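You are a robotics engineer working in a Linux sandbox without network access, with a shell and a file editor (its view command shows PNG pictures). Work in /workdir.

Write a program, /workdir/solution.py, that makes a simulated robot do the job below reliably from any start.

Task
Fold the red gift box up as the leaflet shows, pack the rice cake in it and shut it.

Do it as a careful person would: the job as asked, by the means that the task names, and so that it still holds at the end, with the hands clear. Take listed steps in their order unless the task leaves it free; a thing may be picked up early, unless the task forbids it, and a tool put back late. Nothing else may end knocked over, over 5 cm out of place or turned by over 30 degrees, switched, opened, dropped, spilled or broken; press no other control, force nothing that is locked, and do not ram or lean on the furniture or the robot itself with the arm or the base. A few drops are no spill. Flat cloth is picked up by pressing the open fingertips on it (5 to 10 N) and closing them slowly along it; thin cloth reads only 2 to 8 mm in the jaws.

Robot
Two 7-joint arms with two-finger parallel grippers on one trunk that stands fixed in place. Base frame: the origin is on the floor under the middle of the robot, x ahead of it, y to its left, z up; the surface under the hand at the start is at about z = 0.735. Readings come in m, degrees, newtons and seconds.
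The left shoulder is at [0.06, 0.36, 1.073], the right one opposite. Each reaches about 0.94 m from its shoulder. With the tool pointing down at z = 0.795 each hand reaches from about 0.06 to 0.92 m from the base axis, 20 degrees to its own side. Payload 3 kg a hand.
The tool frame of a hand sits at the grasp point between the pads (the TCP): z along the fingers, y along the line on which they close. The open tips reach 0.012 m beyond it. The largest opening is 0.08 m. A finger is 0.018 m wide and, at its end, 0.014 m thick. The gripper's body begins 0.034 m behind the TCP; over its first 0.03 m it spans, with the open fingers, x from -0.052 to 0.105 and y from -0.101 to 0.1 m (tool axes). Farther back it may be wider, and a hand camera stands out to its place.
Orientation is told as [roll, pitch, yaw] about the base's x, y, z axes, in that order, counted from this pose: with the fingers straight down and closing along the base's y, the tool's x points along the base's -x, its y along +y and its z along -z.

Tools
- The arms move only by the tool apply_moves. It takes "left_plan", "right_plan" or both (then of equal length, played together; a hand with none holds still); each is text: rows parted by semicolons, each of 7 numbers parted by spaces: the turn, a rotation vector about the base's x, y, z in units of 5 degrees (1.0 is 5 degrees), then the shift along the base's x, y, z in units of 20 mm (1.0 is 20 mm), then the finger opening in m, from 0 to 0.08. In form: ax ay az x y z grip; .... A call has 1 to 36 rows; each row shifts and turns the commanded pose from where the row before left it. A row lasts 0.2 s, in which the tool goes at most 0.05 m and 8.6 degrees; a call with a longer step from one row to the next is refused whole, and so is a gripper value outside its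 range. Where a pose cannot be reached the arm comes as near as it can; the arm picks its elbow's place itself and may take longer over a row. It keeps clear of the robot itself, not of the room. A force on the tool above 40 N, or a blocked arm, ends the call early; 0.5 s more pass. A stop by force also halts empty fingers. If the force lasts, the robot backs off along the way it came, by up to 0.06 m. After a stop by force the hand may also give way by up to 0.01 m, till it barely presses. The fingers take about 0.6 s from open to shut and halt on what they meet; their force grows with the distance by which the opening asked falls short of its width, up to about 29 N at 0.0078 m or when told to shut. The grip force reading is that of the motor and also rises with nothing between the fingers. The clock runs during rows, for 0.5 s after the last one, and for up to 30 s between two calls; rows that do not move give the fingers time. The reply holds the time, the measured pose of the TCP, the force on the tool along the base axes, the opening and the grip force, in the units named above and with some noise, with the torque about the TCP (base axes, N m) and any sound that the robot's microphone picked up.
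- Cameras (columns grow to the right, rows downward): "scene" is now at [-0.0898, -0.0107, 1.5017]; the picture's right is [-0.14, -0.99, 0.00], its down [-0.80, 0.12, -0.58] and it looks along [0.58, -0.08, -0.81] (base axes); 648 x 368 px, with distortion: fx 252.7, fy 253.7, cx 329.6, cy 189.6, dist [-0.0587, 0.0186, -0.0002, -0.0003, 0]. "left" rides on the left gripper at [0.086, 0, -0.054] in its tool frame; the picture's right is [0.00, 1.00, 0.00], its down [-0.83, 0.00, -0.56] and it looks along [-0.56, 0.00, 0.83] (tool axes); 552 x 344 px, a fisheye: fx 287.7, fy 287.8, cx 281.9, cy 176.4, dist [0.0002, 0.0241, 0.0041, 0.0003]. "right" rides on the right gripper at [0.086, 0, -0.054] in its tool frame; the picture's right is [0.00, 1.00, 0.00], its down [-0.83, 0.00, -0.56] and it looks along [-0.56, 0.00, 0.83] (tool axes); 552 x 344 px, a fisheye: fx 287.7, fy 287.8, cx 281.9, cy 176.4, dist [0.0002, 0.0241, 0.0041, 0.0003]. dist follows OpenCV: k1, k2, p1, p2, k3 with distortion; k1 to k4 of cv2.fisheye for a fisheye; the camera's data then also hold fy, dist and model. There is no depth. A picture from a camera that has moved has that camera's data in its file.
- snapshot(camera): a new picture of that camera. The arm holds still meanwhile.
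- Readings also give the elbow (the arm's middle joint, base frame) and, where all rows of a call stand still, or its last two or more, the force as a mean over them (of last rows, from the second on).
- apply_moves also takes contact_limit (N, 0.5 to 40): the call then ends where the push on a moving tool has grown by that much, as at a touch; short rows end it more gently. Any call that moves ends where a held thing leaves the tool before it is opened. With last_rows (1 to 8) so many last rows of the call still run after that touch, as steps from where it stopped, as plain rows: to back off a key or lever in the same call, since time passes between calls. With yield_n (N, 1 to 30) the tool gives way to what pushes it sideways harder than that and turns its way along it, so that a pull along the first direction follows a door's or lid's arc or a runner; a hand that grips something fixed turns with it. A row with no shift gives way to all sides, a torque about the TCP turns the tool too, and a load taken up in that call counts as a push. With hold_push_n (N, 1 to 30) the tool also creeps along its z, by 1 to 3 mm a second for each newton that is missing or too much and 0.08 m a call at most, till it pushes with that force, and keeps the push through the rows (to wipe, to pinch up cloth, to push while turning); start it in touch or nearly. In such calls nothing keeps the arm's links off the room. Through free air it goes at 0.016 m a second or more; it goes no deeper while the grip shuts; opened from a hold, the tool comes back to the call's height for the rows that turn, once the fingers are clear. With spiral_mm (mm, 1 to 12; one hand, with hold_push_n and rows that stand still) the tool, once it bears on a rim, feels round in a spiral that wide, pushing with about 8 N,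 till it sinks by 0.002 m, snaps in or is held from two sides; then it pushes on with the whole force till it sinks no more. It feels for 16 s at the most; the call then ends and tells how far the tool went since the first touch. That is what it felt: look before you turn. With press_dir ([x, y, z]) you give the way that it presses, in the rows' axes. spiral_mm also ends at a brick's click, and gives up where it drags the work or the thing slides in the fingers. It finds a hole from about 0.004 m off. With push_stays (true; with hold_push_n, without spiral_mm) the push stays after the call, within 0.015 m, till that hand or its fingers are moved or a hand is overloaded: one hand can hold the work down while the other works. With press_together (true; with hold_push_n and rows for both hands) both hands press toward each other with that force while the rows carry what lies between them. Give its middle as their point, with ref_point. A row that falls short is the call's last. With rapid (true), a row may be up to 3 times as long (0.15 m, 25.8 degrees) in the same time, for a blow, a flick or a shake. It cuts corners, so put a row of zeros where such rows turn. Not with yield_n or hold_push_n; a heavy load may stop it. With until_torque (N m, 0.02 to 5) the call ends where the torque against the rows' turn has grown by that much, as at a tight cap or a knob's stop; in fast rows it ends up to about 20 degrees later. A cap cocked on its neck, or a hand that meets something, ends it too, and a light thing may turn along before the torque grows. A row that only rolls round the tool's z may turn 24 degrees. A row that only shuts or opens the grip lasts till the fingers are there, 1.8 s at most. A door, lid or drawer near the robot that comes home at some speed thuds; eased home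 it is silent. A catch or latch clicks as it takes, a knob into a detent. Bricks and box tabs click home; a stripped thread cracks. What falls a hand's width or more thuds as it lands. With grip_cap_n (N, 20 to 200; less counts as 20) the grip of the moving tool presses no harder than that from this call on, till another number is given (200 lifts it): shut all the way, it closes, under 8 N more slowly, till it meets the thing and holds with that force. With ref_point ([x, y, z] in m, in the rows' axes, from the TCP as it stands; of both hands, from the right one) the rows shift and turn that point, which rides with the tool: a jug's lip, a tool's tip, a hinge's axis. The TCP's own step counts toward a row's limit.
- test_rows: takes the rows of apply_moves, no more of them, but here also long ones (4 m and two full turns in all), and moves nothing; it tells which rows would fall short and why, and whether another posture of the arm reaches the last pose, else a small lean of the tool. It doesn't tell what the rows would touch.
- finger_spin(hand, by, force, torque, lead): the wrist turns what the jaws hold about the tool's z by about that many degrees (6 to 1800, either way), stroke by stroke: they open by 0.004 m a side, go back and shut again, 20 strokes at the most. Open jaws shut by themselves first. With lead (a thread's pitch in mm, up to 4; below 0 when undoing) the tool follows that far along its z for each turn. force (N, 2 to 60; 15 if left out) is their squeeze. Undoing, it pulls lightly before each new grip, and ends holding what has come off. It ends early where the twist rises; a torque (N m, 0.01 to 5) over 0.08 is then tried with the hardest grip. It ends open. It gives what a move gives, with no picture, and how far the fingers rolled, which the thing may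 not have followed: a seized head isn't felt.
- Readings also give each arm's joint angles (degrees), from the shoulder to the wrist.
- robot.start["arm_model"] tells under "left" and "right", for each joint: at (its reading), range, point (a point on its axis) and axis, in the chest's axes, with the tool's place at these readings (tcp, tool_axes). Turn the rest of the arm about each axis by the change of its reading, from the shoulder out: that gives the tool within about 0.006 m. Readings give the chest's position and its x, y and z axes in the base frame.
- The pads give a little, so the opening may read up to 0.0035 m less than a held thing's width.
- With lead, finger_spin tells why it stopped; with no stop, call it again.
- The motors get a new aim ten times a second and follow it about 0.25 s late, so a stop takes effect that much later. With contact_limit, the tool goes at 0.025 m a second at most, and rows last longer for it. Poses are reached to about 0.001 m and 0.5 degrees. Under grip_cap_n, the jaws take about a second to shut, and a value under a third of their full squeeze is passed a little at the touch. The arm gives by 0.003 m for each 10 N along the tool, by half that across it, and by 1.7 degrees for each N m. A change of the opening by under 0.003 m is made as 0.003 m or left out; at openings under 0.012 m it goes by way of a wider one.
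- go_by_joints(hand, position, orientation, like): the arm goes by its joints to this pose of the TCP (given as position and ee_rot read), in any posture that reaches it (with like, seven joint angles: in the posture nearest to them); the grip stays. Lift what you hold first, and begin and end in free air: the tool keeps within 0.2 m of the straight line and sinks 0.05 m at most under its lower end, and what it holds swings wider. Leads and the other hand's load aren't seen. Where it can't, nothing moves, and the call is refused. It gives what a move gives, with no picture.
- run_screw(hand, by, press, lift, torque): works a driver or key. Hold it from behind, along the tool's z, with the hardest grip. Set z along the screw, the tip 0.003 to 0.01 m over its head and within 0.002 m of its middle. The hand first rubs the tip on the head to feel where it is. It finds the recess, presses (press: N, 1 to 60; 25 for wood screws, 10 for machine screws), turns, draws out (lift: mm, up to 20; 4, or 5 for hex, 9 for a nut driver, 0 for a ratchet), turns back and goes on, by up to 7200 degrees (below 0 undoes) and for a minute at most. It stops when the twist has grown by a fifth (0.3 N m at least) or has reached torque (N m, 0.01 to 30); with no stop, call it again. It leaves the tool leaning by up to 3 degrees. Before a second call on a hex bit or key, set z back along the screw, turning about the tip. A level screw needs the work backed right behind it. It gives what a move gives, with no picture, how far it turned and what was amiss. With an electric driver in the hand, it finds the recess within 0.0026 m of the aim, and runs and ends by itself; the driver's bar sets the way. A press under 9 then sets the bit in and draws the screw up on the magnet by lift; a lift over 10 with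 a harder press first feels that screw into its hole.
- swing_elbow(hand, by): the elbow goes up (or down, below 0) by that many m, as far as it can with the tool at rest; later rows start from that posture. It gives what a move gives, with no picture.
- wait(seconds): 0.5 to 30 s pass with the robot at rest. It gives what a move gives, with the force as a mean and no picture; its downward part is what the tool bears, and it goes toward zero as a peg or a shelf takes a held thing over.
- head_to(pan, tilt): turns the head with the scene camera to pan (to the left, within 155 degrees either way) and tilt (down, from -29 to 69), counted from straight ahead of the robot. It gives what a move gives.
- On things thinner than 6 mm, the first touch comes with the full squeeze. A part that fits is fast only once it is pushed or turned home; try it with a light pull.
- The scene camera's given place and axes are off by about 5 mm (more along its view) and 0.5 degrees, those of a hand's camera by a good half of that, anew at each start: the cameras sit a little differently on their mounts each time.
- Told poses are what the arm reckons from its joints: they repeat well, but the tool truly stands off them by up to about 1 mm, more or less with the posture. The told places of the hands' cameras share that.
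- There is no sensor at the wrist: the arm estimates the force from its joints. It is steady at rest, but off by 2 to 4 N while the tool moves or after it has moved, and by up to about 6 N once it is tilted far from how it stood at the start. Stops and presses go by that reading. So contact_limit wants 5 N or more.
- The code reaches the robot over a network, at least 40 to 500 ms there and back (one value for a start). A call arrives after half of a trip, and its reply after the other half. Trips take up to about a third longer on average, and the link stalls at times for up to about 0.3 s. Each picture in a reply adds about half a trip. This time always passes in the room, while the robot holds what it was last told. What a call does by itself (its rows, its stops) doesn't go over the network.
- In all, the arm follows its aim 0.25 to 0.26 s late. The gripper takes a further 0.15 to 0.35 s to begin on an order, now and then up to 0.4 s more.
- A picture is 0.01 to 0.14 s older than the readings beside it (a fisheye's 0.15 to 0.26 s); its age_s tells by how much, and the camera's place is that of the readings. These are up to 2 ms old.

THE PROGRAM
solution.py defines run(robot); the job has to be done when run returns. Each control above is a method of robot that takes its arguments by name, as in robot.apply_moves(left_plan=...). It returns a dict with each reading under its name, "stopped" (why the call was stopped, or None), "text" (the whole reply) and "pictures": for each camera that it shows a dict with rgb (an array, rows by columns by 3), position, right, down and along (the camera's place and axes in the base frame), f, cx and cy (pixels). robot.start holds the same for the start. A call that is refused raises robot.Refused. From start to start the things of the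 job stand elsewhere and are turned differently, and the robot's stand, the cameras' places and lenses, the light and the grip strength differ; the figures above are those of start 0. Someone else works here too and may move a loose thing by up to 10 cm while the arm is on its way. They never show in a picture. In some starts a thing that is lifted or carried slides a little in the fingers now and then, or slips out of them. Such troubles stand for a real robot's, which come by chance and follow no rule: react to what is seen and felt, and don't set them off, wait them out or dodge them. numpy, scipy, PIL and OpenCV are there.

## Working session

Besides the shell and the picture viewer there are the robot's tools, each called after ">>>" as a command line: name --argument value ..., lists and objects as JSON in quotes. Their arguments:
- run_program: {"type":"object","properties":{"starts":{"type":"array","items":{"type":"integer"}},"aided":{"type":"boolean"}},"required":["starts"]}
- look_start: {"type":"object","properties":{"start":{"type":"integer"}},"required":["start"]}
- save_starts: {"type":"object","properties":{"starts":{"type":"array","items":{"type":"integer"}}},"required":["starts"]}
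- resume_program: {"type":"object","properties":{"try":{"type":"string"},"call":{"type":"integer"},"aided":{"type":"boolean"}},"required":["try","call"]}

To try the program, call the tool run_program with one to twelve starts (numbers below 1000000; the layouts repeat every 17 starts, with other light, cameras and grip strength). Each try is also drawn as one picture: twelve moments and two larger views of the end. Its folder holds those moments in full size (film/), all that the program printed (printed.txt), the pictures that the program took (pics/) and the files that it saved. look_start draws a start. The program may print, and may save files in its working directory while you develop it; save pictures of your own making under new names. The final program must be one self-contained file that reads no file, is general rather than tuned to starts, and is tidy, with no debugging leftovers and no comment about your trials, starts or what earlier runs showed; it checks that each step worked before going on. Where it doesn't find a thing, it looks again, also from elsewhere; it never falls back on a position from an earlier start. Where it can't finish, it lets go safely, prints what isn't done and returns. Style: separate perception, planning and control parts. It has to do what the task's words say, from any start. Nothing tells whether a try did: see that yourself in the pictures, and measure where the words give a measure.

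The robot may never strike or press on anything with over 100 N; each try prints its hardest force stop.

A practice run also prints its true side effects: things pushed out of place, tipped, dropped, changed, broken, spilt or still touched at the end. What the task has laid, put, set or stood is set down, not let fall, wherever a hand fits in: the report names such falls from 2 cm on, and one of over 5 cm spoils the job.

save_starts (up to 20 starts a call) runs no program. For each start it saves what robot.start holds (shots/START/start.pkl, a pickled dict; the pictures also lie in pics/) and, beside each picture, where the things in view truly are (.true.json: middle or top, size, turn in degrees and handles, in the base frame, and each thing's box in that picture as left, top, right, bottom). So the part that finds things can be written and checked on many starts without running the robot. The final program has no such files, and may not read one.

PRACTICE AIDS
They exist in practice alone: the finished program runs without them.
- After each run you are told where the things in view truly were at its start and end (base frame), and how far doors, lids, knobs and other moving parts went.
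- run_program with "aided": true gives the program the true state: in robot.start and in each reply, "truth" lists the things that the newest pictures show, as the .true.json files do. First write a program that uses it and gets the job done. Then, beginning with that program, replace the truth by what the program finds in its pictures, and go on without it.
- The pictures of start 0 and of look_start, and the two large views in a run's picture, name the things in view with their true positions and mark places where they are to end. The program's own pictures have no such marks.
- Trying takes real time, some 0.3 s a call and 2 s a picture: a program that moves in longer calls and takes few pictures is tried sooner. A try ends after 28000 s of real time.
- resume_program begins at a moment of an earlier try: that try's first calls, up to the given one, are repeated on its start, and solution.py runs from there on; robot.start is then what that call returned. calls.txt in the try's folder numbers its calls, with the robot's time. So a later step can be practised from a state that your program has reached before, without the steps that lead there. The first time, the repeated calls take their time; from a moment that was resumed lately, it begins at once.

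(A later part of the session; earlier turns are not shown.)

```bash
cd /workdir && cat src/a_control.py
```

```text
"""Fold the gift box as its leaflet shows, pack the rice cake and shut the lid.

Lengths are in mm and angles in degrees unless they go to the robot. Work is planned in the box
frame: origin on the board under the middle of the box floor, u toward the lid, v to the left, z up.
"""
from collections import namedtuple

import cv2
import numpy as np
from scipy import ndimage, optimize
from scipy.spatial.transform import Rotation

HANDS = ("left", "right")
FINGERS_DOWN = np.diag([-1.0, 1.0, -1.0])
TIP = 12.2  # how far the fingertips reach beyond the TCP

Pose = namedtuple("Pose", "point axes gap")


class Trouble(Exception):
    """A step did not go as planned."""


def turn(axis, angle):
    return Rotation.from_euler(axis, angle, degrees=True).as_matrix()


def cos_sin(angle):
    return np.cos(np.radians(angle)), np.sin(np.radians(angle))


def angle_between(axes, other):
    return np.degrees(np.arccos(np.clip((np.trace(axes @ other.T) - 1) / 2, -1, 1)))


class Frame:
    """A level frame on the board. Mirrored, it swaps left and right, hands included."""

    def __init__(self, origin, yaw, side=1):
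        self.origin, self.yaw, self.side = np.array(origin, float), yaw, side
        self.flip = np.diag([1.0, side, 1.0])
        self.axes = turn("z", yaw) @ self.flip

    def mirrored(self, side=-1):
        return Frame(self.origin, self.yaw, self.side * side)

    def moved(self, u=0.0, v=0.0, z=0.0, yaw=0.0):
        return Frame(self.to_base((u, v, z)), self.yaw + self.side * yaw, self.side)

    def to_base(self, points):
        return np.asarray(points, float) @ self.axes.T + self.origin

    def from_base(self, points):
        return (np.asarray(points, float) - self.origin) @ self.axes

    def hand(self, name):
        return name if self.side > 0 else HANDS[name == "left"]

    def pose_to_base(self, pose):
        return Pose(self.to_base(pose.point), self.axes @ pose.axes @ self.flip, pose.gap)

    def pose_from_base(self, pose):
        return Pose(self.from_base(pose.point), self.axes.T @ pose.axes @ self.flip, pose.gap)


# ---------------------------------------------------------------------------------------------
# Control
# ---------------------------------------------------------------------------------------------

FAST, BRISK, FOLD, SLOW = 45, 22, 10, 4  # mm a row
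ROW_TURN, CALL_ROWS = 8.3, 36
SWIVELS = np.arange(0, 81, 10)

Beat = namedtuple("Beat", "step rows ways free")


def beat(step=FAST, rows=1, **ways):
    """One stretch that both hands play together; each way is a pose or a list of poses."""
    return Beat(step, rows, {hand: [way] if isinstance(way, Pose) else list(way) for hand, way in ways.items()}, False)


def fly(**ways):
    """A first beat through free air, on which an arm may take up another posture."""
    return beat(**ways)._replace(free=True)


def blend(start, end, share):
    swing = Rotation.from_matrix(end.axes @ start.axes.T).as_rotvec()
    return Pose(start.point + share * (end.point - start.point),
                Rotation.from_rotvec(share * swing).as_matrix() @ start.axes, end.gap)


def rows_along(way, step):
    """How many rows it takes to reach each pose of a way from its first."""
    legs = [max(np.linalg.norm(b.point - a.point) / step, angle_between(a.axes, b.axes) / ROW_TURN, 1e-6)
            for a, b in zip(way, way[1:])]
    return np.concatenate([[0], np.cumsum(legs)])


def sample(way, marks, count):
    poses = []
    for mark in np.linspace(0, marks[-1], count + 1)[1:]:
        leg = min(np.searchsorted(marks, mark - 1e-9), len(way) - 1)
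        poses.append(blend(way[leg - 1], way[leg], (mark - marks[leg - 1]) / (marks[leg] - marks[leg - 1])))
    return poses


def row_text(start, end):
    swing = Rotation.from_matrix(end.axes @ start.axes.T).as_rotvec(degrees=True)
    numbers = [*swing / 5, *(end.point - start.point) / 20, end.gap / 1000]
    return " ".join(f"{number:.5f}" for number in numbers)


class Arm:
    """Kinematics of one arm, for many postures at once."""

    def __init__(self, start, hand):
        model, chest = start["arm_model"][hand], np.array(start["chest position"])
        to_base = np.array(start["chest axes"]).T
        self.home, self.limits = np.radians(model["at"]), np.radians(model["range"]).T
        self.points = (np.array(model["point"]) @ to_base.T + chest) * 1000
        self.axes = np.array(model["axis"]) @ to_base.T
        self.axes /= np.linalg.norm(self.axes, axis=1, keepdims=True)
        self.tcp = (to_base @ model["tcp"] + chest) * 1000
        self.tool = to_base @ np.array(model["tool_axes"]).T
        self.outward = 1 if hand == "left" else -1

    def forward(self, joints):
        """The joints' points and axes, the TCP and the tool's axes."""
        swing, shift = np.eye(3) + np.zeros((len(joints), 3, 3)), np.zeros((len(joints), 3))
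        points, axes = [], []
        for point, axis, angle in zip(self.points, self.axes, (joints - self.home).T):
            points.append(swing @ point + shift)
            axes.append(swing @ axis)
            swing = swing @ Rotation.from_rotvec(angle[:, None] * axis).as_matrix()
            shift = points[-1] - swing @ point
        return np.stack(points, 1), np.stack(axes, 1), swing @ self.tcp + shift, swing @ self.tool

    def reach(self, pose, joints, rounds, plane=None):
        """Least-motion steps toward the pose, as the controller takes them; a plane's normal also places the elbow."""
        for _ in range(rounds):
            points, axes, tcp, tool = self.forward(joints)
            error = np.hstack([(pose.point - tcp) / 300, Rotation.from_matrix(pose.axes @ tool.transpose(0, 2, 1)).as_rotvec()])
            rates = np.dstack([np.cross(axes, tcp[:, None] - points) / 300, axes])
            if plane is not None:
                lift = np.einsum("njk,nk->nj", np.cross(axes, points[:, 3:4] - points), plane) * (np.arange(7) < 3)
                error = np.column_stack([error, np.einsum("nk,nk->n", points[:, 0] - points[:, 3], plane) / 300])
                rates = np.dstack([rates, lift / 300])
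            gram = rates.transpose(0, 2, 1) @ rates + 1e-4 * np.eye(error.shape[1])
            step = (rates @ np.linalg.solve(gram, error[..., None]))[..., 0]
            joints = joints + step / np.maximum(1, np.abs(step).max(1, keepdims=True) / 0.3)
        return joints, np.linalg.norm(error, axis=1)

    def postures(self, pose, swivels):
        """Joint angles for the pose with the elbow swung outward from upright by each of the angles."""
        along = pose.point - 210 * pose.axes[:, 2] - self.points[0]
        level = np.cross([0, 0, 1], along)
        up = np.cross(along, level)
        c, s = cos_sin(np.array(swivels, float)[:, None])
        plane = c * self.outward * level / np.linalg.norm(level) - s * up / np.linalg.norm(up)
        heading = -self.outward * np.degrees(np.arctan2(along[1], along[0]))
        joints = np.radians([[heading - 0.8 * a, 20 + 0.5 * a, 1.2 * a, 130, -0.6 * a, 50, 0] for a in swivels])
        joints = self.reach(pose, joints, 30, plane)[0]
        joints[:, 6] = (joints[:, 6] - self.limits[0, 6] + 0.28) % (2 * np.pi) + self.limits[0, 6] - 0.28
        return joints

    def ease(self, joints, poses):
        """How well each posture follows the poses. From 1 on, it is clear of limits, wrist flips and the other arm's side."""
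        low, high = self.limits.copy()
        low[5], worst = 0, np.full(len(joints), np.inf)
        for pose in poses:
            before, (joints, error) = joints, self.reach(pose, joints, 3)
            points = self.forward(joints)[0]
            level = np.cross([0, 0, 1], points[:, 4] - points[:, 0])
            elbow_out = self.outward * np.einsum("nk,nk->n", points[:, 3] - points[:, 0], level) / np.linalg.norm(level, axis=1)
            worst = np.min([worst, np.degrees(np.minimum(joints - low, high - joints)).min(1) / 12, 3 - error / 0.004,
                            3.2 - np.degrees(np.abs(joints - before)).max(1) / 10, 1 + elbow_out / 100], axis=0)
        return worst


class Arms:
    """Plays planned beats on the robot and keeps track of where both hands were sent."""

    def __init__(self, robot):
        self.robot, self.reply = robot, robot.start
        self.arm = {hand: Arm(robot.start, hand) for hand in HANDS}
        self.aim = {hand: self.measured(hand) for hand in HANDS}
        self.heard = ""

    def measured(self, hand):
        axes = Rotation.from_euler("xyz", self.reply[hand + "_ee_rot"], degrees=True).as_matrix() @ FINGERS_DOWN
        gap = float(np.clip(self.reply[hand + "_finger_gap"] * 1000, 0, 80))
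        return Pose(np.array(self.reply[hand + "_position"]) * 1000, axes, gap)

    def aimed(self, frame):
        return {hand: frame.pose_from_base(self.aim[frame.hand(hand)]) for hand in HANDS}

    def tracks(self, frame, beats, start):
        """The pose of each hand after every row, beginning with the one it starts from."""
        tracks = {hand: [start[hand]] for hand in HANDS}
        for step, least, ways, _ in beats:
            ways = {frame.hand(hand): [tracks[frame.hand(hand)][-1]] + [frame.pose_to_base(pose) for pose in way]
                    for hand, way in ways.items()}
            marks = {hand: rows_along(way, step) for hand, way in ways.items()}
            count = max([least] + [int(np.ceil(mark[-1] - 0.01)) for mark in marks.values()])
            for hand, track in tracks.items():
                track += sample(ways[hand], marks[hand], count) if hand in ways else [track[-1]] * count
        return tracks

    def play(self, frame, beats, later=(), **options):
        """Later beats are not played, but the postures are chosen to suit them too."""
        for name in beats[0].ways if beats[0].free else ():
            beats = self.settle_posture(frame, name, beats, list(later))
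        tracks = self.tracks(frame, beats, self.aim)
        for first in range(0, len(tracks["left"]) - 1, CALL_ROWS):
            parts = {hand: track[first:first + CALL_ROWS + 1] for hand, track in tracks.items()}
            moving = [hand for hand, part in parts.items() if part[-1] is not part[0]] or HANDS
            plans = {hand + "_plan": ";".join(map(row_text, parts[hand], parts[hand][1:])) for hand in moving}
            self.reply = self.robot.apply_moves(**plans, **options)
            self.aim = {hand: part[-1] for hand, part in parts.items()}
            if self.reply["stopped"] or "out of reach" in self.reply["text"]:
                self.aim = {hand: self.measured(hand)._replace(gap=self.aim[hand].gap) for hand in HANDS}
                raise Trouble(self.reply["stopped"] or "a hand fell short")

    def settle_posture(self, frame, name, beats, later):
        """If the arm stands badly for the beats, it changes posture high up on its own side. Gives the beats to play then."""
        def aloft(pose):
            own = 1 if name == "left" else -1
            return pose._replace(point=np.array([pose.point[0], own * max(own * pose.point[1], 200), max(pose.point[2], 240)]))
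        hand, arrival = frame.hand(name), beats[0].ways[name][-1]
        arm, joints = self.arm[hand], np.radians([self.reply[hand + "_joint angles"]])
        present = arm.ease(joints, self.tracks(frame, beats + later, self.aim)[hand][1:])[0]
        if present >= 1:
            return beats
        direct = [beats[0]._replace(ways={**beats[0].ways, name: [arrival]})] + beats[1:]
        gate = frame.pose_to_base(aloft(arrival))
        postures = arm.postures(gate, SWIVELS)
        ease = arm.ease(postures, self.tracks(frame, direct + later, {**self.aim, hand: gate})[hand])
        if ease.max() < present + 0.3:
            return beats
        self.play(frame, [beat(**{name: aloft(self.aimed(frame)[name])._replace(gap=gate.gap)})])
        angles = Rotation.from_matrix(gate.axes @ FINGERS_DOWN).as_euler("xyz", degrees=True)
        self.reply = self.robot.go_by_joints(hand=hand, position=list(gate.point / 1000), orientation=list(angles),
                                             like=list(np.degrees(postures[ease.argmax()])))
        self.aim[hand] = gate
        return direct
```

```bash
cd /workdir && cat src/c_plan.py
```

```text
# ---------------------------------------------------------------------------------------------
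# Planning
# ---------------------------------------------------------------------------------------------

CARD = 2.8
HALF_WIDTH, HALF_LENGTH, WALL = 46.5, 98.3, 59.0
FRONT, BACK = (-HALF_WIDTH, CARD / 2), (HALF_WIDTH, CARD / 2)  # (u, z) of the two long creases


def attitude(yaw=0.0, back=0.0, side=0.0):
    """Tool axes. At yaw 0 the jaws close along v with the camera in front; the wrist leans to +u by back, to +v by side."""
    return turn("y", back) @ turn("x", -side) @ turn("z", yaw) @ FINGERS_DOWN


def put(spot, point, axes, gap):
    """The pose that brings a spot of the tool to a point."""
    return Pose(np.asarray(point, float) - axes @ np.asarray(spot, float), axes, gap)


def pad(finger, point, axes, gap):
    """The end of the pad of the finger on the tool's +y (1) or -y (-1) side is at the point."""
    return put((0, finger * gap / 2, TIP), point, axes, gap)


def tips(point, axes, gap):
    """The fingertips stand on the point, with their lowest corner at its height."""
    corners = np.array([(x, y, z) for x, z in ((-9, 8.5), (-5.5, TIP), (5.5, TIP), (9, 8.5))
                        for y in (-gap / 2 - 13, gap / 2 + 13)])
    pose = put((0, 0, TIP), point, axes, gap)
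    return shifted(pose, z=point[2] - (corners @ axes[2] + pose.point[2]).min())


def shifted(pose, u=0.0, v=0.0, z=0.0):
    return pose._replace(point=pose.point + (u, v, z))


def drawn_back(pose, distance):
    return pose._replace(point=pose.point - distance * pose.axes[:, 2])


def at_height(pose, z):
    return shifted(pose, z=z - pose.point[2])


def about(crease, radius, elevation, v):
    """A point at that radius from a long crease; elevation counts from +u."""
    c, s = cos_sin(elevation)
    return np.array([crease[0] + radius * c, v, crease[1] + radius * s])


def steps(start, end, size=12):
    return np.linspace(start, end, int(np.ceil(abs(end - start) / size)) + 1)


def slide_forward(distance):
    """Both hands push the far edges of the lid wings."""
    def pushers(u, z):
        return dict(left=tips((u, 110, z), attitude(-90, back=-12), 4), right=tips((u, -110, z), attitude(90, back=-12), 4))
    touch = 197
    return [beat(**pushers(touch + 6, 60)), beat(BRISK, **pushers(touch + 6, 8)), beat(SLOW, **pushers(touch + 6, -0.6)),
            beat(7, **pushers(touch - distance, -0.6)), beat(BRISK, **pushers(touch - distance + 4, 20))]


def swung(pose, pivot, axis, angle):
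    """The pose after a turn about a line through the pivot."""
    swing = turn(axis, angle)
    return Pose(swing @ (pose.point - pivot) + pivot, swing @ pose.axes, pose.gap)


def wall_grip(angle, v, gap=0, reach=40):
    """Jaws astride the front wall, which stands at that angle from flat."""
    return Pose(about(FRONT, reach, 180 - angle, v), attitude(-90, back=angle - 90), gap)


def front_scoop(u, z, back=-26, side=0):
    return pad(-1, (u, 18, z), attitude(-90, back, side), 24)


def floor_holder(u, z):
    return tips((u, -95, z), attitude(back=30), 76)


def scoop_arc(crease, radius, end):
    start = [front_scoop(-104, -3), front_scoop(-100, 0, -28), front_scoop(-97, 5, -32)]
    arc = [front_scoop(*about(crease, radius, 180 - a, 0)[::2], -32, np.interp(a, (25, 90), (0, 18))) for a in steps(600 / radius, end)]
    return start, arc


def ease_back_crease(now):
    """With the back wall held down, lifting the front edge off the board's step leaves the lid standing clear of the board."""
    start, arc = scoop_arc(BACK, 142, 52)
    down = [shifted(pose, u=-3) for pose in arc[::-1]] + [front_scoop(-110, -3)]
    return [beat(left=at_height(now["left"], 70), right=[at_height(now["right"], 60), tips((120, -130, 50), attitude(45, back=15), 76)]),
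            beat(left=front_scoop(-112, 40), right=floor_holder(70, 30)),
            beat(BRISK, left=front_scoop(-112, 6), right=floor_holder(70, 6)),
            beat(SLOW, left=front_scoop(-112, -3), right=floor_holder(70, -2)),
            beat(SLOW, left=start), beat(BRISK, left=arc), beat(BRISK, left=down),
            beat(BRISK, right=[floor_holder(70, 22), floor_holder(12, 22), floor_holder(12, 6)]), beat(SLOW, right=floor_holder(12, -4.5))]


def fold_front_wall():
    start, arc = scoop_arc(FRONT, 50, 132)
    return [beat(SLOW, left=start), beat(FOLD, left=arc), beat(rows=2),
            beat(BRISK, left=arc[::-1][:7] + [front_scoop(-90, 66, -32, 10)])]


def fold_back_wall():
    def holder(z):
        return tips((-4, 166, z), attitude(-90, side=24), 46)

    def pusher(radius, elevation):
        return put((9, 0, TIP), about(BACK, radius, elevation, 20), attitude(back=18), 76)
    arc = [pusher(196, 9)] + [pusher(182, a) for a in steps(20, 140)]
    return [beat(left=[shifted(holder(90), u=-60, v=-30), holder(40)]), beat(BRISK, left=holder(6)), beat(SLOW, left=holder(-2)),
            beat(right=[floor_holder(12, 30), shifted(pusher(208, 22), u=-90, v=-60, z=40), shifted(pusher(208, 22), z=25)]),
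            beat(BRISK, right=pusher(208, 9)),
            beat(FOLD, right=arc[:2]), beat(30, right=arc[2:]), beat(rows=2),
            beat(right=arc[::-1][:6] + [pusher(228, 72)])]


def take_front_wall(now, angle, v):
    grip = wall_grip(angle, v, 30, reach=32)
    return [beat(left=[at_height(now["left"], 100), drawn_back(grip, 70)], right=tips((60, -220, 200), attitude(), 76)),
            beat(BRISK, left=grip), beat(left=grip._replace(gap=0))]


def ear_point(end, wall, fold, along, up):
    """A point of the right ear of the front (-1) or back (1) wall: along from its hinge, up from the wall's foot."""
    (cw, sw), (cf, sf) = cos_sin(wall), cos_sin(fold)
    return np.array([end * (HALF_WIDTH + up * cw - along * sf * sw), -95 - along * cf, CARD / 2 + up * sw + along * sf * cw])


def fold_ear(end, wall):
    """The pad of the outer finger meets the free edge of the front (-1) or back (1) ear aslant and sweeps it round."""
    slant = 45 if end > 0 else 35
    axes = attitude(end * slant, back=-10 if end > 0 else 0, side=-6)

    def pusher(fold):
        along, up = np.interp(fold, (45, 90), (40, 32)), np.interp(fold, (45, 90), (30, 24))
        return pad(-1, ear_point(end, wall, fold, along, up) - (0, 0, 9), axes, 40)
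    c, s = cos_sin(slant)
    start = shifted(pusher(0), u=end * 12 * s, v=-12 * c)
    arc = [pusher(fold) for fold in steps(0, 120, 15)]
    return [beat(right=at_height(start, 95)), beat(BRISK, right=start), beat(FOLD, right=arc), beat(),
            beat(BRISK, right=arc[::-1][:5] + [shifted(arc[3], u=end * 4, v=-4)]), beat(right=at_height(arc[3], 95))]


def carry(now, u, v, yaw):
    return [beat(BRISK, left=shifted(swung(now["left"], np.zeros(3), "z", yaw), u, v))]


def beside(radius, elevation, inward=0.0, z=CARD / 2):
    """A point at that radius from a line along the right side; elevation counts from outward."""
    c, s = cos_sin(elevation)
    return np.array([0, -HALF_LENGTH + inward - radius * c, z + radius * s])


def raise_side(now, pivot, tilt):
    """The left hand tips the box about a line at v = pivot, so that the right one gets a pad under the side flap and folds it up."""
    def scoop(point):
        return pad(-1, point, attitude(side=-27), 44)
    tipped = swung(now["left"], np.array([0, pivot, 0]), "x", -tilt)
    arc = [scoop(beside(np.interp(a, (20, 90), (112, 100)), a)) for a in steps(16, 104)]
    return [beat(right=[at_height(now["right"], 100), scoop((0, -240, 70))]), beat(BRISK, left=tipped, right=scoop((0, -238, 12))),
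            beat(FOLD, right=scoop((0, -217, 14))), beat(FOLD, left=now["left"], right=arc[0]), beat(BRISK, right=arc), beat(),
            beat(BRISK, right=arc[::-1][:5] + [scoop(beside(135, 45))])]


def let_go_front(now):
    opened = now["left"]._replace(gap=30)
    return [beat(left=opened), beat(left=[drawn_back(opened, 50), tips((-20, 230, 170), attitude(-45), 40)])]


def lid_grip(wall, gap):
    """The left jaws astride the left edge of the lid, which stands in line with the back wall."""
    return Pose(about(BACK, 129, wall, 80), attitude(90, back=90 - wall, side=50), gap)


def take_lid(now, wall):
    grip = lid_grip(wall, 50)
    return [beat(left=[at_height(now["left"], 190), drawn_back(grip, 70)]), beat(BRISK, left=grip), beat(left=grip._replace(gap=0))]


def set_gap(now, hand, gap):
    return [beat(**{hand: now[hand]._replace(gap=gap)})]


def retake_lid(wall):
    return [beat(FOLD, left=lid_grip(wall, 30)), beat(left=lid_grip(wall, 0))]


def swing_lid(now, angle):
    return [beat(FOLD, left=[swung(now["left"], about(BACK, 0, 0, 0), "y", -a) for a in steps(0, angle)[1:]])]


def let_go_lid(now):
    opened = now["left"]._replace(gap=40)
    return [beat(left=opened), beat(left=drawn_back(opened, 70))]


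def palm(u, v, z, lean=10, back=-23):
    """The inner edge of the right palm, where it meets the back of the rear finger, is at the point."""
    return put((-20, -25, -34), (u, v, z), attitude(90, back=back, side=-lean), 0)


def bar_side(now):
    """The palm lays the side flap over while the fingers right the front wall; the wall top then locks both ears.

    The hand leans toward the robot until it is down, or the wall's edge would jam on the finger's sloping back.
    """
    rise = [palm(-88, v, z, 14, 0) for v, z in ((-230, 58), (-204, 58), (-184, 76), (-160, 88), (-125, 88))]
    return [beat(right=[at_height(now["right"], 130), at_height(rise[0], 80)]), beat(BRISK, right=rise), beat(BRISK, right=palm(-98, -100, 86)),
            beat(FOLD, right=palm(-98, -77, 86)), beat(FOLD, right=palm(-48, -75, 89)), beat(FOLD, right=palm(-47, -72, 69, 5)),
            beat(SLOW, right=[palm(-44, -70, 65, 2, -10), palm(-43, -68, 62, 0, 0), palm(-43, -64, 56, 0, 0)]), beat()]


def lift_bar(now):
    return [beat(FOLD, right=shifted(now["right"], u=-12, z=3)), beat(BRISK, right=[palm(-64, -90, 100, 8, 0), palm(-75, -170, 130, 8, 0)])]


ROLL_U = -15


def side_jaws(inward, z, side, gap):
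    return put((0, 0, TIP), beside(0, 0, inward, z) + (ROLL_U, 0, 0), attitude(side=side), gap)


def roll_side(now):
    """The back of the inner finger rolls the flap over the ears, until the jaws stand astride the double wall."""
    def pusher(point):
        return put((0, 32 + 13, TIP), point + (ROLL_U, 0, 0), attitude(side=-15), 64)
    rise = [pusher(beside(104, a)) for a in steps(26, 88)]
    over = [pusher(beside(np.interp(a, (90, 180), (44, 50)), a, 3.4, 62)) for a in steps(100, 180, 20)]
    return [beat(right=[shifted(rise[0], v=-30, z=90), shifted(rise[0], v=-25)]), beat(BRISK, right=rise), beat(FOLD, right=over),
            beat(right=side_jaws(15, 47, -13, 48), rows=3), beat(FOLD, right=[side_jaws(17, 38, -10, 48), side_jaws(14, 22, 0, 48)])]


def latch_side():
    """The jaws bring the tab over its slot without clamping it, and the palm presses it home."""
    return [beat(FOLD, right=side_jaws(3.4, 21, 0, 24), rows=3), beat(right=side_jaws(3.4, 21, 0, 8.5)),
            beat(3, right=side_jaws(3.4, 13, 0, 8.5)), beat(), beat(right=side_jaws(3.4, 17, 0, 8.5))]


def leave_side(now):
    opened = now["right"]._replace(gap=30)
    return [beat(right=opened), beat(right=at_height(opened, 120))]


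LID, TUCK = 89.8, 52.0


def on_lid(wall, lid, along, depth, v):
    """A point along the lid from its hinge and at a depth in front of its inner face; lid counts from +u."""
    c, s = cos_sin(lid)
    return about(BACK, WALL, wall, v) + (along * c - depth * s, 0, along * s + depth * c)


def fold_wing(wall, lid, come_in):
    """The rear finger, reaching in from the side, sweeps the right wing round."""
    def pusher(depth, v):
        return put((-7, -30, TIP), on_lid(wall, lid, 54, depth, v), attitude(90, back=90 - lid, side=-52), 60)
    start = pusher(-25, -124)
    arc = [pusher(*spot) for spot in ((-3, -124), (18, -118), (32, -105), (40, -90), (42, -71))]
    way_in = [beat(right=drawn_back(start, 50))] if come_in else []
    return way_in + [beat(BRISK, right=start), beat(FOLD, right=arc), beat(), beat(BRISK, right=[arc[3], pusher(36, -125)]),
                     beat(right=drawn_back(pusher(36, -125), 50))]


def fold_tuck(wall, lid):
    """The rear finger of the left hand, coming from above, sweeps the tuck flap forward and down."""
    def pusher(fold):
        c, s = cos_sin(fold)
        radius = np.interp(fold, (0, 90, 120), (34, 42, 44))
        return pad(1, on_lid(wall, lid, LID + radius * c, radius * s, -10), attitude(-90, side=10), 50)
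    start = pusher(-30)
    arc = [pusher(fold) for fold in steps(0, 115, 15)]
    return [beat(left=[shifted(start, v=150, z=50), shifted(start, z=50)]), beat(BRISK, left=start), beat(FOLD, left=arc), beat(),
            beat(BRISK, left=arc[::-1][:5]), beat(left=shifted(arc[4], u=10, z=50))]


def hold_side(now):
    """The right jaws clamp the double wall."""
    return [beat(right=[shifted(side_jaws(3.4, 190, 0, 36), u=-40), side_jaws(3.4, 70, 0, 36)]), beat(BRISK, right=side_jaws(3.4, 22, 0, 36)),
            beat(right=side_jaws(3.4, 22, 0, 0))]
```

```bash
cd /workdir && cat dev/model.py
```

```text
"""Rough offline model (own measurements) of the blank and two floating hands, with the robot's call interface."""
import numpy as np, mujoco, pickle, json, cv2, copy
from scipy.spatial.transform import Rotation as Rot
from scipy.spatial import ConvexHull
import sys; sys.path.insert(0,'/workdir/dev')
from kin import Arm
R0=np.diag([-1.,1,-1])
def V(a): return ' '.join('%.6f'%v for v in np.ravel(a))
def prism(poly,z0,z1): return [(x,y,z) for x,y in poly for z in (z0,z1)]
def rectp(u0,u1,v0,v1): return [(u0,v0),(u1,v0),(u1,v1),(u0,v1)]
def panels():
    P={'floor':(None,None,None,rectp(-46.5,46.5,-98.3,98.3),0)}
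    P['F']=('floor',(-46.5,0),(0,1),rectp(-105,-46.5,-95,95),190)
    P['B']=('floor',(46.5,0),(0,-1),rectp(46.5,105.3,-95,95),190)
    P['Lid']=('B',(105.3,0),(0,-1),rectp(105.3,195.1,-87,87),174)
    t=[(195.1,82),(225,82),(234,80),(241,75),(245.5,67),(247,59)]
    P['T']=('Lid',(195.1,0),(0,-1),t+[(u,-v) for u,v in t],164)
    for n,s in (('l',1),('r',-1)):
        ear=[(49.5,95),(49.5,132),(52.5,135),(86.5,135),(102.8,111),(102.8,95)]
        P[n+'fe']=('F',(-76,95*s),(s,0),[(-u,v*s) for u,v in ear],55)
        P[n+'be']=('B',(76,95*s),(s,0),[(u,v*s) for u,v in ear],55)
        P[n+'w']=('Lid',(150,87*s),(s,0),[(u,v*s) for u,v in [(108,87),(110,99),(116,110),(125,120),(136,128),(148,134),(170,134),(187,87)]],79)
        P[n+'o']=('floor',(0,98.3*s),(s,0),[(u,v*s) for u,v in [(-46,98.3),(46,98.3),(47.3,157.4),(-47.3,157.4)]],93)
        P[n+'t']=(n+'o',(0,157.4*s),(s,0),rectp(-45.5,45.5,157.4*s,164.2*s),86)
        P[n+'i']=(n+'t',(0,164.2*s),(s,0),[(u,v*s) for u,v in [(-43,164.2),(43,164.2),(40.5,221.5),(-40.5,221.5)]],86)
    return P
LONG={'F':'front wall','B':'back wall','Lid':'lid','T':'tuck flap'}
for n,w in (('l','left'),('r','right')):
    LONG.update({n+'fe':w+' front ear',n+'be':w+' back ear',n+'w':w+' lid wing',n+'o':w+' outer wall',n+'t':w+' wall top',n+'i':w+' inner wall'})
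def cyl(r,z0,z1,n=12): return [(r*np.cos(a),r*np.sin(a),z) for a in np.arange(n)*2*np.pi/n for z in (z0,z1)]
def boxv(x,y,z): return [(a,b,c) for a in x for b in y for c in z]
HAND={'body':boxv((-17,17),(-97,97),(-34,))+boxv((-20,20),(-101,101),(-39,))+boxv((-21,21),(-97,97),(-95,))+cyl(32,-93,-107),
      'black':boxv((-52,-28),(-17,17),(-48,-88)),
      'cam':[(96+a*0.83-c*0.56*0,b,-60+c) for a,b,c in boxv((-12,12),(-11,11),(-13,15))],
      'stalk':boxv((25,),(-4.5,4.5),(-86,-95))+boxv((88,),(-4.5,4.5),(-60,-69)),
      'l7':cyl(44,-107,-250)}
def finger(s):
    tip=[(x,y*s,z) for x,z in [(-9,-6),(9,-6),(-9,8.5),(9,8.5),(-8,11),(8,11),(-5.5,12.2),(5.5,12.2)] for y in (1.2,14 if z<9 else 13)]
    sh=boxv((-9,9),(7*s,14*s),(-3.5,))+boxv((-10.5,10.5),(11*s,24.5*s),(-21,))+boxv((-10.5,10.5),(11*s,25.5*s),(-34,))
    return {'tip':tip,'shank':sh,'pad':boxv((-8.5,8.5),(0,6*s),(-6,11.6))}
class Refused(Exception): pass
class Model:
    Refused=Refused
    def __init__(s,start=0,mu=0.45,my=1.5,seed=0,noise=0.0,arms=True,imp="0.95 0.99",heavy=3,ref=0.005,muf=float(__import__('os').environ.get('MUF',1.0))):
        s.rng=np.random.default_rng(seed); s.noise=noise; s.use_arms=arms
        D=pickle.load(open('/workdir/shots/%d/start.pkl'%start,'rb')); th={}
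        for c in ('scene','left','right'):
            for t in json.load(open('/workdir/shots/%d/pics/000_%s.true.json'%(start,c)))['things']: th[t['name']]=t
        b=th['red gift box']; s.O=np.array([*b['centre'][:2],0.744]); s.yaw=b['yaw']+90; ck=th['rice cake']
        s.P=P=panels(); s.mesh={}
        def mesh(n,v): s.mesh[n]=np.array(v,float)/1000; return n
        def body(n):
            par,piv,ax,poly,w=P[n]; o=np.array(piv if piv else (0,0),float); po=np.array(P[par][1] if par and P[par][1] else (0,0),float)
            mesh(n,prism(np.array(poly)-o,-1.4,1.4))
            if par: x='<body gravcomp="GC" name="%s" pos="%s 0"><joint name="%s" axis="%s 0" range="-140 140" armature="2e-6" damping="%g" frictionloss="%g"/>'%(n,V((o-po)/1000),n,V(ax),w*2e-5,w*my*1e-3*0.06)
            else: x='<body gravcomp="GC" name="floor" pos="%s" euler="0 0 %g"><freejoint/>'%(V(s.O+[0,0,0.0014]),s.yaw)
            x+='<geom name="%s" type="mesh" mesh="%s" density="DENS" contype="1" conaffinity="7"/>'%(n,n)
            return x+''.join(body(k) for k in P if P[k][0]==n)+'</body>'
        X=body('floor'); act=''; eq=''
        for h in ('left','right'):
            c=h[0].upper()
            X+='<body name="%s" gravcomp="1"><inertial pos="0 0 0" mass="2" diaginertia=".02 .02 .02"/>'%h
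            for i,a in enumerate(np.eye(3)):
                X+='<joint name="%s%d" type="slide" axis="%s" damping="130"/>'%(c,i,V(a)); act+='<position joint="%s%d" kp="3000"/>'%(c,i)
            for i,a in enumerate(np.eye(3)[::-1]):
                X+='<joint name="%s%d" axis="%s" damping="1.6"/>'%(c,i+3,V(a)); act+='<position joint="%s%d" kp="34"/>'%(c,i+3)
            X+='<body name="%stool" quat="0 0 1 0" gravcomp="1">'%c
            for k,v in HAND.items(): X+='<geom name="%s" type="mesh" mesh="%s" mass="0.001" contype="2" conaffinity="4"/>'%(c+k,mesh(c+k,v))
            for sg,nm in ((1,'+'),(-1,'-')):
                X+='<body name="%sf%s" gravcomp="1"><joint name="%sf%s" type="slide" axis="0 %d 0" range="0 0.04" damping="40" armature="0.2"/>'%(c,nm,c,nm,sg)
                for k,v in finger(sg).items(): X+='<geom name="%s" type="mesh" mesh="%s" mass="0.01" contype="2" conaffinity="4" condim="4" friction="%g 0.003 0.0001"/>'%(c+k+nm,mesh(c+k+nm,v),muf)
                X+='</body>'
            X+='</body></body>'; act+='<position joint="%sf+" kp="15000" forcerange="-64 64"/>'%c; eq+='<joint joint1="%sf+" joint2="%sf-" solref="0.004 1" solimp="0.99 0.999 0.001"/>'%(c,c)
        st={'board':boxv((-125,495),(-275,275),(-9,0)),'table':boxv((-165,560),(-700,600),(-40,-9)),'leaf':boxv((267,271),(-210,210),(0,))+boxv((458,462),(-210,210),(265,))}
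        X+='<body name="env" pos="%s" euler="0 0 %g">'%(V(s.O),s.yaw)+''.join('<geom name="%s" type="mesh" mesh="%s" contype="5" conaffinity="0"/>'%(k,mesh(k,v)) for k,v in st.items())+'</body>'
        cake=[(x,23*k*np.cos(a),20.5*k*np.sin(a)) for x,k in ((-71,.55),(-62,1),(62,1),(71,.55)) for a in (np.arange(12)+.5)*np.pi/6]
        X+='<body name="cake" pos="%s" euler="0 0 %g"><freejoint/><geom name="cake" type="mesh" mesh="%s" mass="0.28" contype="1" conaffinity="1"/><geom name="core" type="mesh" mesh="%s" mass="0.001" contype="4" conaffinity="0"/></body>'%(V(np.array(ck['centre'])+[0,0,.002]),ck['yaw'],mesh('cake',cake),mesh('core',boxv((-70,70),(-18.5,18.5),(-9,9))+boxv((-70,70),(-8,8),(-19,19))))
        xml='<mujoco><option timestep="0.002" integrator="implicitfast" cone="elliptic" impratio="10"/><default><geom friction="%g 0.003 0.0001" solref="0.004 1" solimp="%s 0.001"/><joint solreflimit="0.004 1" solreffriction="0.004 1" solimpfriction="0.99 0.999 0.001"/></default><asset>%s</asset><worldbody>%s</worldbody><equality>%s</equality><actuator>%s</actuator></mujoco>'%(mu,imp,''.join('<mesh name="%s" vertex="%s"/>'%(k,V(v)) for k,v in s.mesh.items()),X,eq,act)
        xml=xml.replace('GC',str(1-1/heavy)).replace('DENS',str(165*heavy)).replace('0.0001" solref="0.004 1"','0.0001" solref="%g 1"'%ref)
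        import re
        for k,v in s.mesh.items():
            if k in('floor','F','B','Lid','lo','ro','lt','rt','board','table') or 'pad' in k:
                xml=xml.replace('type="mesh" mesh="%s"'%k,'type="box" pos="%s" size="%s"'%(V((v.max(0)+v.min(0))/2),V(np.ptp(v,axis=0)/2)))
        s.m=m=mujoco.MjModel.from_xml_string(xml); s.d=d=mujoco.MjData(m)
        s.names=[k for k in P if k!='floor']; s.jid=np.array([m.joint(k).id for k in s.names]); s.qa=m.jnt_qposadr[s.jid]
        s.My=np.array([P[k][4] for k in s.names])*my*1e-3; s.mx=np.zeros(len(s.names)); s.mn=s.mx.copy(); s.creep=s.mx.copy(); s.latched=set()
        s.cmd={}; s.gap={}; s.arm={}; s.q={}; s.off={}; s.aim={}
        for i,h in enumerate(('left','right')):
            s.cmd[h]=(np.array(D[h+'_position']),Rot.from_euler('xyz',D[h+'_ee_rot'],degrees=True).as_matrix()); s.gap[h]=0.08; s.off[h]=np.zeros(3)
            c=s.coords(h,*s.cmd[h],np.zeros(6)); a=m.jnt_qposadr[m.joint(h[0].upper()+'0').id]; d.qpos[a:a+6]=c; d.qpos[a+6:a+8]=0.04
            d.ctrl[7*i:7*i+7]=[*c,0.04]; s.arm[h]=Arm(h); s.q[h]=np.radians(D[h+'_joint angles'])
        s.gn=[m.geom(i).name for i in range(m.ngeom)]; s.log={}; s.frames=[]; s.heard=[]; s.notes=[]
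        s.tris={k:(v,ConvexHull(v).simplices) for k,v in s.mesh.items()}
        s.advance(0.5); s.start=s.reply(None); s.start['arm_model']=D['arm_model']; s.start['chest position']=D['chest position']; s.start['chest axes']=D['chest axes']
    def coords(s,h,p,R,prev):
        e=Rot.from_matrix(R).as_euler('ZYX'); e[0]+=np.round((prev[3]-e[0])/2/np.pi)*2*np.pi
        return np.r_[p+s.off[h],e]
    def creases(s,dt):
        th=np.degrees(s.d.qpos[s.qa]); s.mx=np.maximum(s.mx,np.abs(th)); r=s.creep
        r=np.where(th>11,np.maximum(r,np.minimum(0.52*(th-11),68)),r); r=np.where(th<-11,np.minimum(r,0.52*(th+11)),r)
        r=np.where(r>0,np.minimum(r,th+24),np.maximum(r,np.minimum(th-24,0))); s.creep=r; rest=r.copy()
        d0=np.maximum(11,0.5*(0.48*s.mx+6)); dl=np.abs(th-r)+1e-3
        k=s.My*np.tanh(dl/d0)/np.radians(dl)
        for n in 'lr':
            ix=[s.names.index(n+c) for c in 'oti']
            if n not in s.latched and abs(th[ix[0]]-90)<10 and th[ix[1]]+th[ix[2]]>177: s.latched.add(n); s.heard.append('click')
            if n in s.latched: rest[ix]=90; k[ix]=3
        for w in 'FB': s.m.dof_frictionloss[s.m.joint(w).dofadr[0]]=(0.017+0.15*len(s.latched))
        s.m.qpos_spring[s.qa]=np.radians(rest); s.m.jnt_stiffness[s.jid]=k
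    def force(s,h):
        i=0 if h=='left' else 7; a=s.m.jnt_qposadr[s.m.joint(h[0].upper()+'0').id]; v=s.m.jnt_dofadr[s.m.joint(h[0].upper()+'0').id]
        return s.d.qfrc_constraint[v:v+3].copy()
    def advance(s,t,path=None,limit=None):
        d=s.d; f6=np.zeros(6); n=int(round(t/0.02)); f0={h:s.force(h) for h in s.cmd}
        for j in range(n):
            if path:
                for i,h in enumerate(('left','right')):
                    if h in path:
                        a,b,g=path[h]; d.ctrl[7*i:7*i+6]=a+(b-a)*(j+1)/n; s.gap[h]=g
            for i,h in enumerate(('left','right')):
                g=s.gap[h]/2 if s.gap[h]>0 else -0.005; d.ctrl[7*i+6]+=np.clip(g-d.ctrl[7*i+6],-0.0013,0.0013)
            s.creases(0.02); mujoco.mj_step(s.m,d,10)
            tot={}
            for k in range(d.ncon):
                a,b=sorted((s.gn[d.contact.geom1[k]].replace('pad','tip'),s.gn[d.contact.geom2[k]].replace('pad','tip')))
                if 'board' in (a,b) and (a in s.P or b in s.P or 'cake' in (a,b)) or (a,b)==('cake','table'): continue
                mujoco.mj_contactForce(s.m,d,k,f6); tot[a+'/'+b]=tot.get(a+'/'+b,0)+f6[0]
            for k,v in tot.items(): s.log[k]=max(s.log.get(k,0),v)
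            for h in s.cmd:
                f=s.force(h)
                if path and np.linalg.norm(f)>40 and np.linalg.norm(f0[h])<=40: return 'force on the tool passed its limit (%s hand)'%h
                if path and limit and h in path and np.linalg.norm(f-f0[h])>limit: return 'contact (%s hand)'%h
    def pose(s,h):
        b=s.d.body(h); return b.xpos-s.off[h],b.xmat.reshape(3,3).copy()
    def capsules(s,h):
        p,R,P,A=s.arm[h].fk(s.q[h]); w=P[4]; top=p-R[:,2]*0.207
        return [(P[0],P[2],.07),(P[2],P[3],.07),(P[3],P[3]+(w-P[3])*.45,.065),(P[3]+(w-P[3])*.45+A[5]*.05,w+A[5]*.07,.045),(w-A[5]*.0,w+A[5]*.08,.052),(w,top,.052),(top-R[:,2]*.01,p-R[:,2]*.14,.046)]
    def track(s):
        for h in s.cmd:
            if not s.use_arms: continue
            a=s.arm[h]; p,R=s.cmd[h]; q=s.q[h]
            q,e=a.ik(p,R@R0,q,30); s.q[h]=q
            if e>1e-3: s.log['!reach'+h[0]]=max(s.log.get('!reach'+h[0],0),e*1000)
            mg=np.degrees(np.minimum(q-a.rng[:,0],a.rng[:,1]-q))
            if mg.min()<3: s.log['!q%d%s'%(mg.argmin()+1,h[0])]=1
        G=[[s.m.geom(c+k).id for k in ['body','black','cam','l7','shank+','shank-']] for c in 'LR']
        if np.linalg.norm(s.cmd['left'][0]-s.cmd['right'][0])<0.45:
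            dist,i,j=min((mujoco.mj_geomDistance(s.m,s.d,i,j,0.03,None),i,j) for i in G[0] for j in G[1])
            if dist<0.012 and dist!=0: k='!'+s.gn[i]+'/'+s.gn[j]; s.log[k]=min(s.log.get(k,99),dist*1000)
        if s.use_arms:
            t=np.linspace(0,1,7)[:,None]; S=[]
            for h in s.cmd:
                C=s.capsules(h); S.append((np.vstack([a+(b-a)*t for a,b,r in C]),np.repeat([r for a,b,r in C],7)))
            dist=(np.linalg.norm(S[0][0][:,None]-S[1][0][None],axis=2)-S[0][1][:,None]-S[1][1][None]).min()
            if dist<0.015: s.log['!arms']=min(s.log.get('!arms',99),dist*1000)
            B=Rot.from_euler('z',s.yaw,degrees=True).as_matrix()
            for h,(pts,r) in zip('lr',S):
                L=(pts-s.O)@B; e=np.clip((L[:,0]-.267)*.585+L[:,2]*.811,0,.327)
                dd=np.sqrt((L[:,0]-.267-e*.585)**2+(L[:,2]-e*.811)**2+np.clip(np.abs(L[:,1])-.21,0,None)**2)-r
                if dd.min()<0.012: s.log['!leaf'+h]=min(s.log.get('!leaf'+h,99),dd.min()*1000)
    def apply_moves(s,left_plan=None,right_plan=None,contact_limit=None,**kw):
        s.log={}; s.heard=[]; rows={h:[np.array(r.split(),float) for r in p.split(';')] for h,p in (('left',left_plan),('right',right_plan)) if p}
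        n=len(next(iter(rows.values()))); assert n<=36 and all(len(r)==n for r in rows.values()); stop=None; k3=3 if kw.get('rapid') else 1
        for h in rows:
            for r in rows[h]:
                if np.linalg.norm(r[:3])*5>8.6*k3 or np.linalg.norm(r[3:6])*20>50*k3 or not 0<=r[6]<=0.08: raise Refused('step too long %s'%r)
        for k in range(n):
            path={}; T=0.2
            for h in rows:
                r=rows[h][k]; i=0 if h=='left' else 7; p,R=s.cmd[h]
                s.cmd[h]=(p+r[3:6]*.02,Rot.from_rotvec(r[:3]*5,degrees=True).as_matrix()@R)
                if s.noise: w=min(1,np.linalg.norm(r[3:6])*20/60); s.off[h]=s.off[h]*np.sqrt(1-w)+np.sqrt(w)*s.rng.normal(0,s.noise/1000,3)
                path[h]=(s.d.ctrl[i:i+6].copy(),s.coords(h,*s.cmd[h],s.d.ctrl[i:i+6]),r[6])
                if contact_limit: T=max(T,np.linalg.norm(r[3:6])*.02/.025)
            if all(np.abs(rows[h][k][:6]).max()<1e-6 for h in rows): T=max([T]+[abs(rows[h][k][6]-s.gap[h])/.13+.1 for h in rows])
            stop=s.advance(T,path,contact_limit)
            if stop:
                stop='stopped in row %d: %s'%(k+1,stop)
                for h in rows:
                    i=0 if h=='left' else 7; s.cmd[h]=s.pose(h); s.d.ctrl[i:i+6]=s.coords(h,*s.cmd[h],s.d.ctrl[i:i+6])
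                break
            s.track()
            if s.film: s.frames.append(s.shapes())
        s.advance(0.3); s.d.time+=0.5
        return s.reply(stop)
    film=False
    def go_by_joints(s,hand,position,orientation,like):
        s.log={}; a=s.arm[hand]; q0=s.q[hand]; i=0 if hand=='left' else 7
        q1,e=a.ik(np.array(position),Rot.from_euler('xyz',orientation,degrees=True).as_matrix()@R0,np.radians(like))
        if e>1e-3: raise Refused('no posture')
        for w in np.linspace(0,1,13)[1:]:
            q=q0+w*(q1-q0); p,R,_,_=a.fk(q); s.cmd[hand]=(p,R@R0); s.q[hand]=q
            s.advance(0.2,{hand:(s.d.ctrl[i:i+6].copy(),s.coords(hand,*s.cmd[hand],s.d.ctrl[i:i+6]),s.gap[hand])}); s.track()
        s.advance(0.3); s.d.time+=0.6; s.log['HOP'+hand[0]]=1
        return s.reply(None)
    def wait(s,seconds): s.log={}; s.advance(seconds); return s.reply(None)
    def snapshot(s,camera): s.log={}; s.d.time+=0.1; r=s.reply(None); r['pictures']={camera:{'rgb':np.zeros((4,4,3),np.uint8)}}; return r
    def head_to(s,**k): s.d.time+=1; return s.reply(None)
    def reply(s,stop):
        r={'stopped':stop,'time_s':s.d.time,'pictures':{}}
        for i,h in enumerate(('left','right')):
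            p,R=s.pose(h); a=s.m.jnt_qposadr[s.m.joint(h[0].upper()+'f+').id]
            r.update({h+'_position':p.tolist(),h+'_ee_rot':Rot.from_matrix(R).as_euler('xyz',degrees=True).tolist(),h+'_force':s.force(h).tolist(),h+'_finger_gap':float(s.d.qpos[a:a+2].sum()),h+'_grip_force':abs(s.d.actuator_force[7*i+6])/2,h+'_joint angles':np.degrees(s.q[h]).tolist()})
        T=[]
        for b,n,o in (('floor','red gift box',-90),('cake','rice cake',0)):
            M=s.d.body(b).xmat.reshape(3,3); T.append({'name':n,'centre':s.d.body(b).xpos.tolist(),'yaw':np.degrees(np.arctan2(M[1,0],M[0,0]))+o,'tilt':round(np.degrees(np.arccos(min(1,M[2,2]))))})
        r['truth']=T+[{'name':'red gift box '+LONG[k],'now':np.degrees(s.d.qpos[a])} for k,a in zip(s.names,s.qa)]
        r['text']='model: '+' '.join('%s=%.0f'%kv for kv in sorted(s.log.items()) if kv[1]>0.3 or kv[0][0]=='!')+(' heard: a click' if s.heard else '')
        return r
    def shapes(s):
        out=[]
        for k,(v,tr) in s.tris.items():
            b=s.d.body(s.m.geom(k).bodyid[0]); out.append((k,v@b.xmat.reshape(3,3).T+b.xpos,tr))
        return out
    def view(s,shapes,az,el,c=(0,0,.06),W=420,H=330,scale=800):
        a,e=np.radians([az+s.yaw,el]); f=np.array([np.cos(a)*np.cos(e),np.sin(a)*np.cos(e),-np.sin(e)]); r=np.array([np.sin(a),-np.cos(a),0]); dn=np.cross(f,r)
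        C=s.d.body('floor').xpos+Rot.from_euler('z',s.yaw,degrees=True).apply(c); im=np.full((H,W,3),235,np.uint8); zb=np.full((H,W),9.,np.float32); idb=np.zeros((H,W),np.int16)
        for gi,(k,v,tr) in enumerate(shapes):
            col=(60,60,220) if k in s.P else (60,170,60) if k=='cake' else (140,190,220) if k=='board' else (90,110,150) if k=='table' else (240,240,240) if k=='leaf' else (70,70,70) if k[1:4] in('pad','tip','bla','cam','sta') else (240,200,170) if k[0]=='L' else (170,230,240)
            if k[1:] in('fe','be','w','i') or k=='T': col=(110,120,250)
            q=(v-C)@np.array([r,dn,f]).T; px=q[:,:2]*scale+[W/2,H/2]
            for t in tr:
                n=np.cross(q[t[1]]-q[t[0]],q[t[2]]-q[t[0]]); n/=np.linalg.norm(n)+1e-15
                if n@(q[t[0]]-q.mean(0))<0: n=-n
                if n[2]>-0.01: continue
                x0,y0=np.clip(np.floor(px[t].min(0)).astype(int),0,[W,H]); x1,y1=np.clip(np.ceil(px[t].max(0)).astype(int)+1,0,[W,H])
                if x1<=x0 or y1<=y0: continue
                mk=np.zeros((y1-y0,x1-x0),np.uint8); cv2.fillConvexPoly(mk,np.round((px[t]-[x0,y0])*16).astype(np.int32),1,shift=4)
                z=q[t[0],2]-(n[0]*(np.arange(x0,x1)[None]-px[t[0],0])+n[1]*(np.arange(y0,y1)[:,None]-px[t[0],1]))/scale/n[2]; z=np.clip(z,q[t,2].min(),q[t,2].max())
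                mk=(mk>0)&(z<zb[y0:y1,x0:x1]); zb[y0:y1,x0:x1][mk]=z[mk]; idb[y0:y1,x0:x1][mk]=gi+1
                im[y0:y1,x0:x1][mk]=np.array(col)*(0.55+0.45*abs(n@[.3,.6,.74]))
        im[1:,1:][(idb[1:,1:]!=idb[:-1,1:])|(idb[1:,1:]!=idb[1:,:-1])]=30
        return im
    def state(s): return copy.deepcopy({k:getattr(s,k) for k in('d','mx','mn','creep','latched','cmd','gap','q','off')})
    def restore(s,st):
        for k,v in copy.deepcopy(st).items(): setattr(s,k,v)
```

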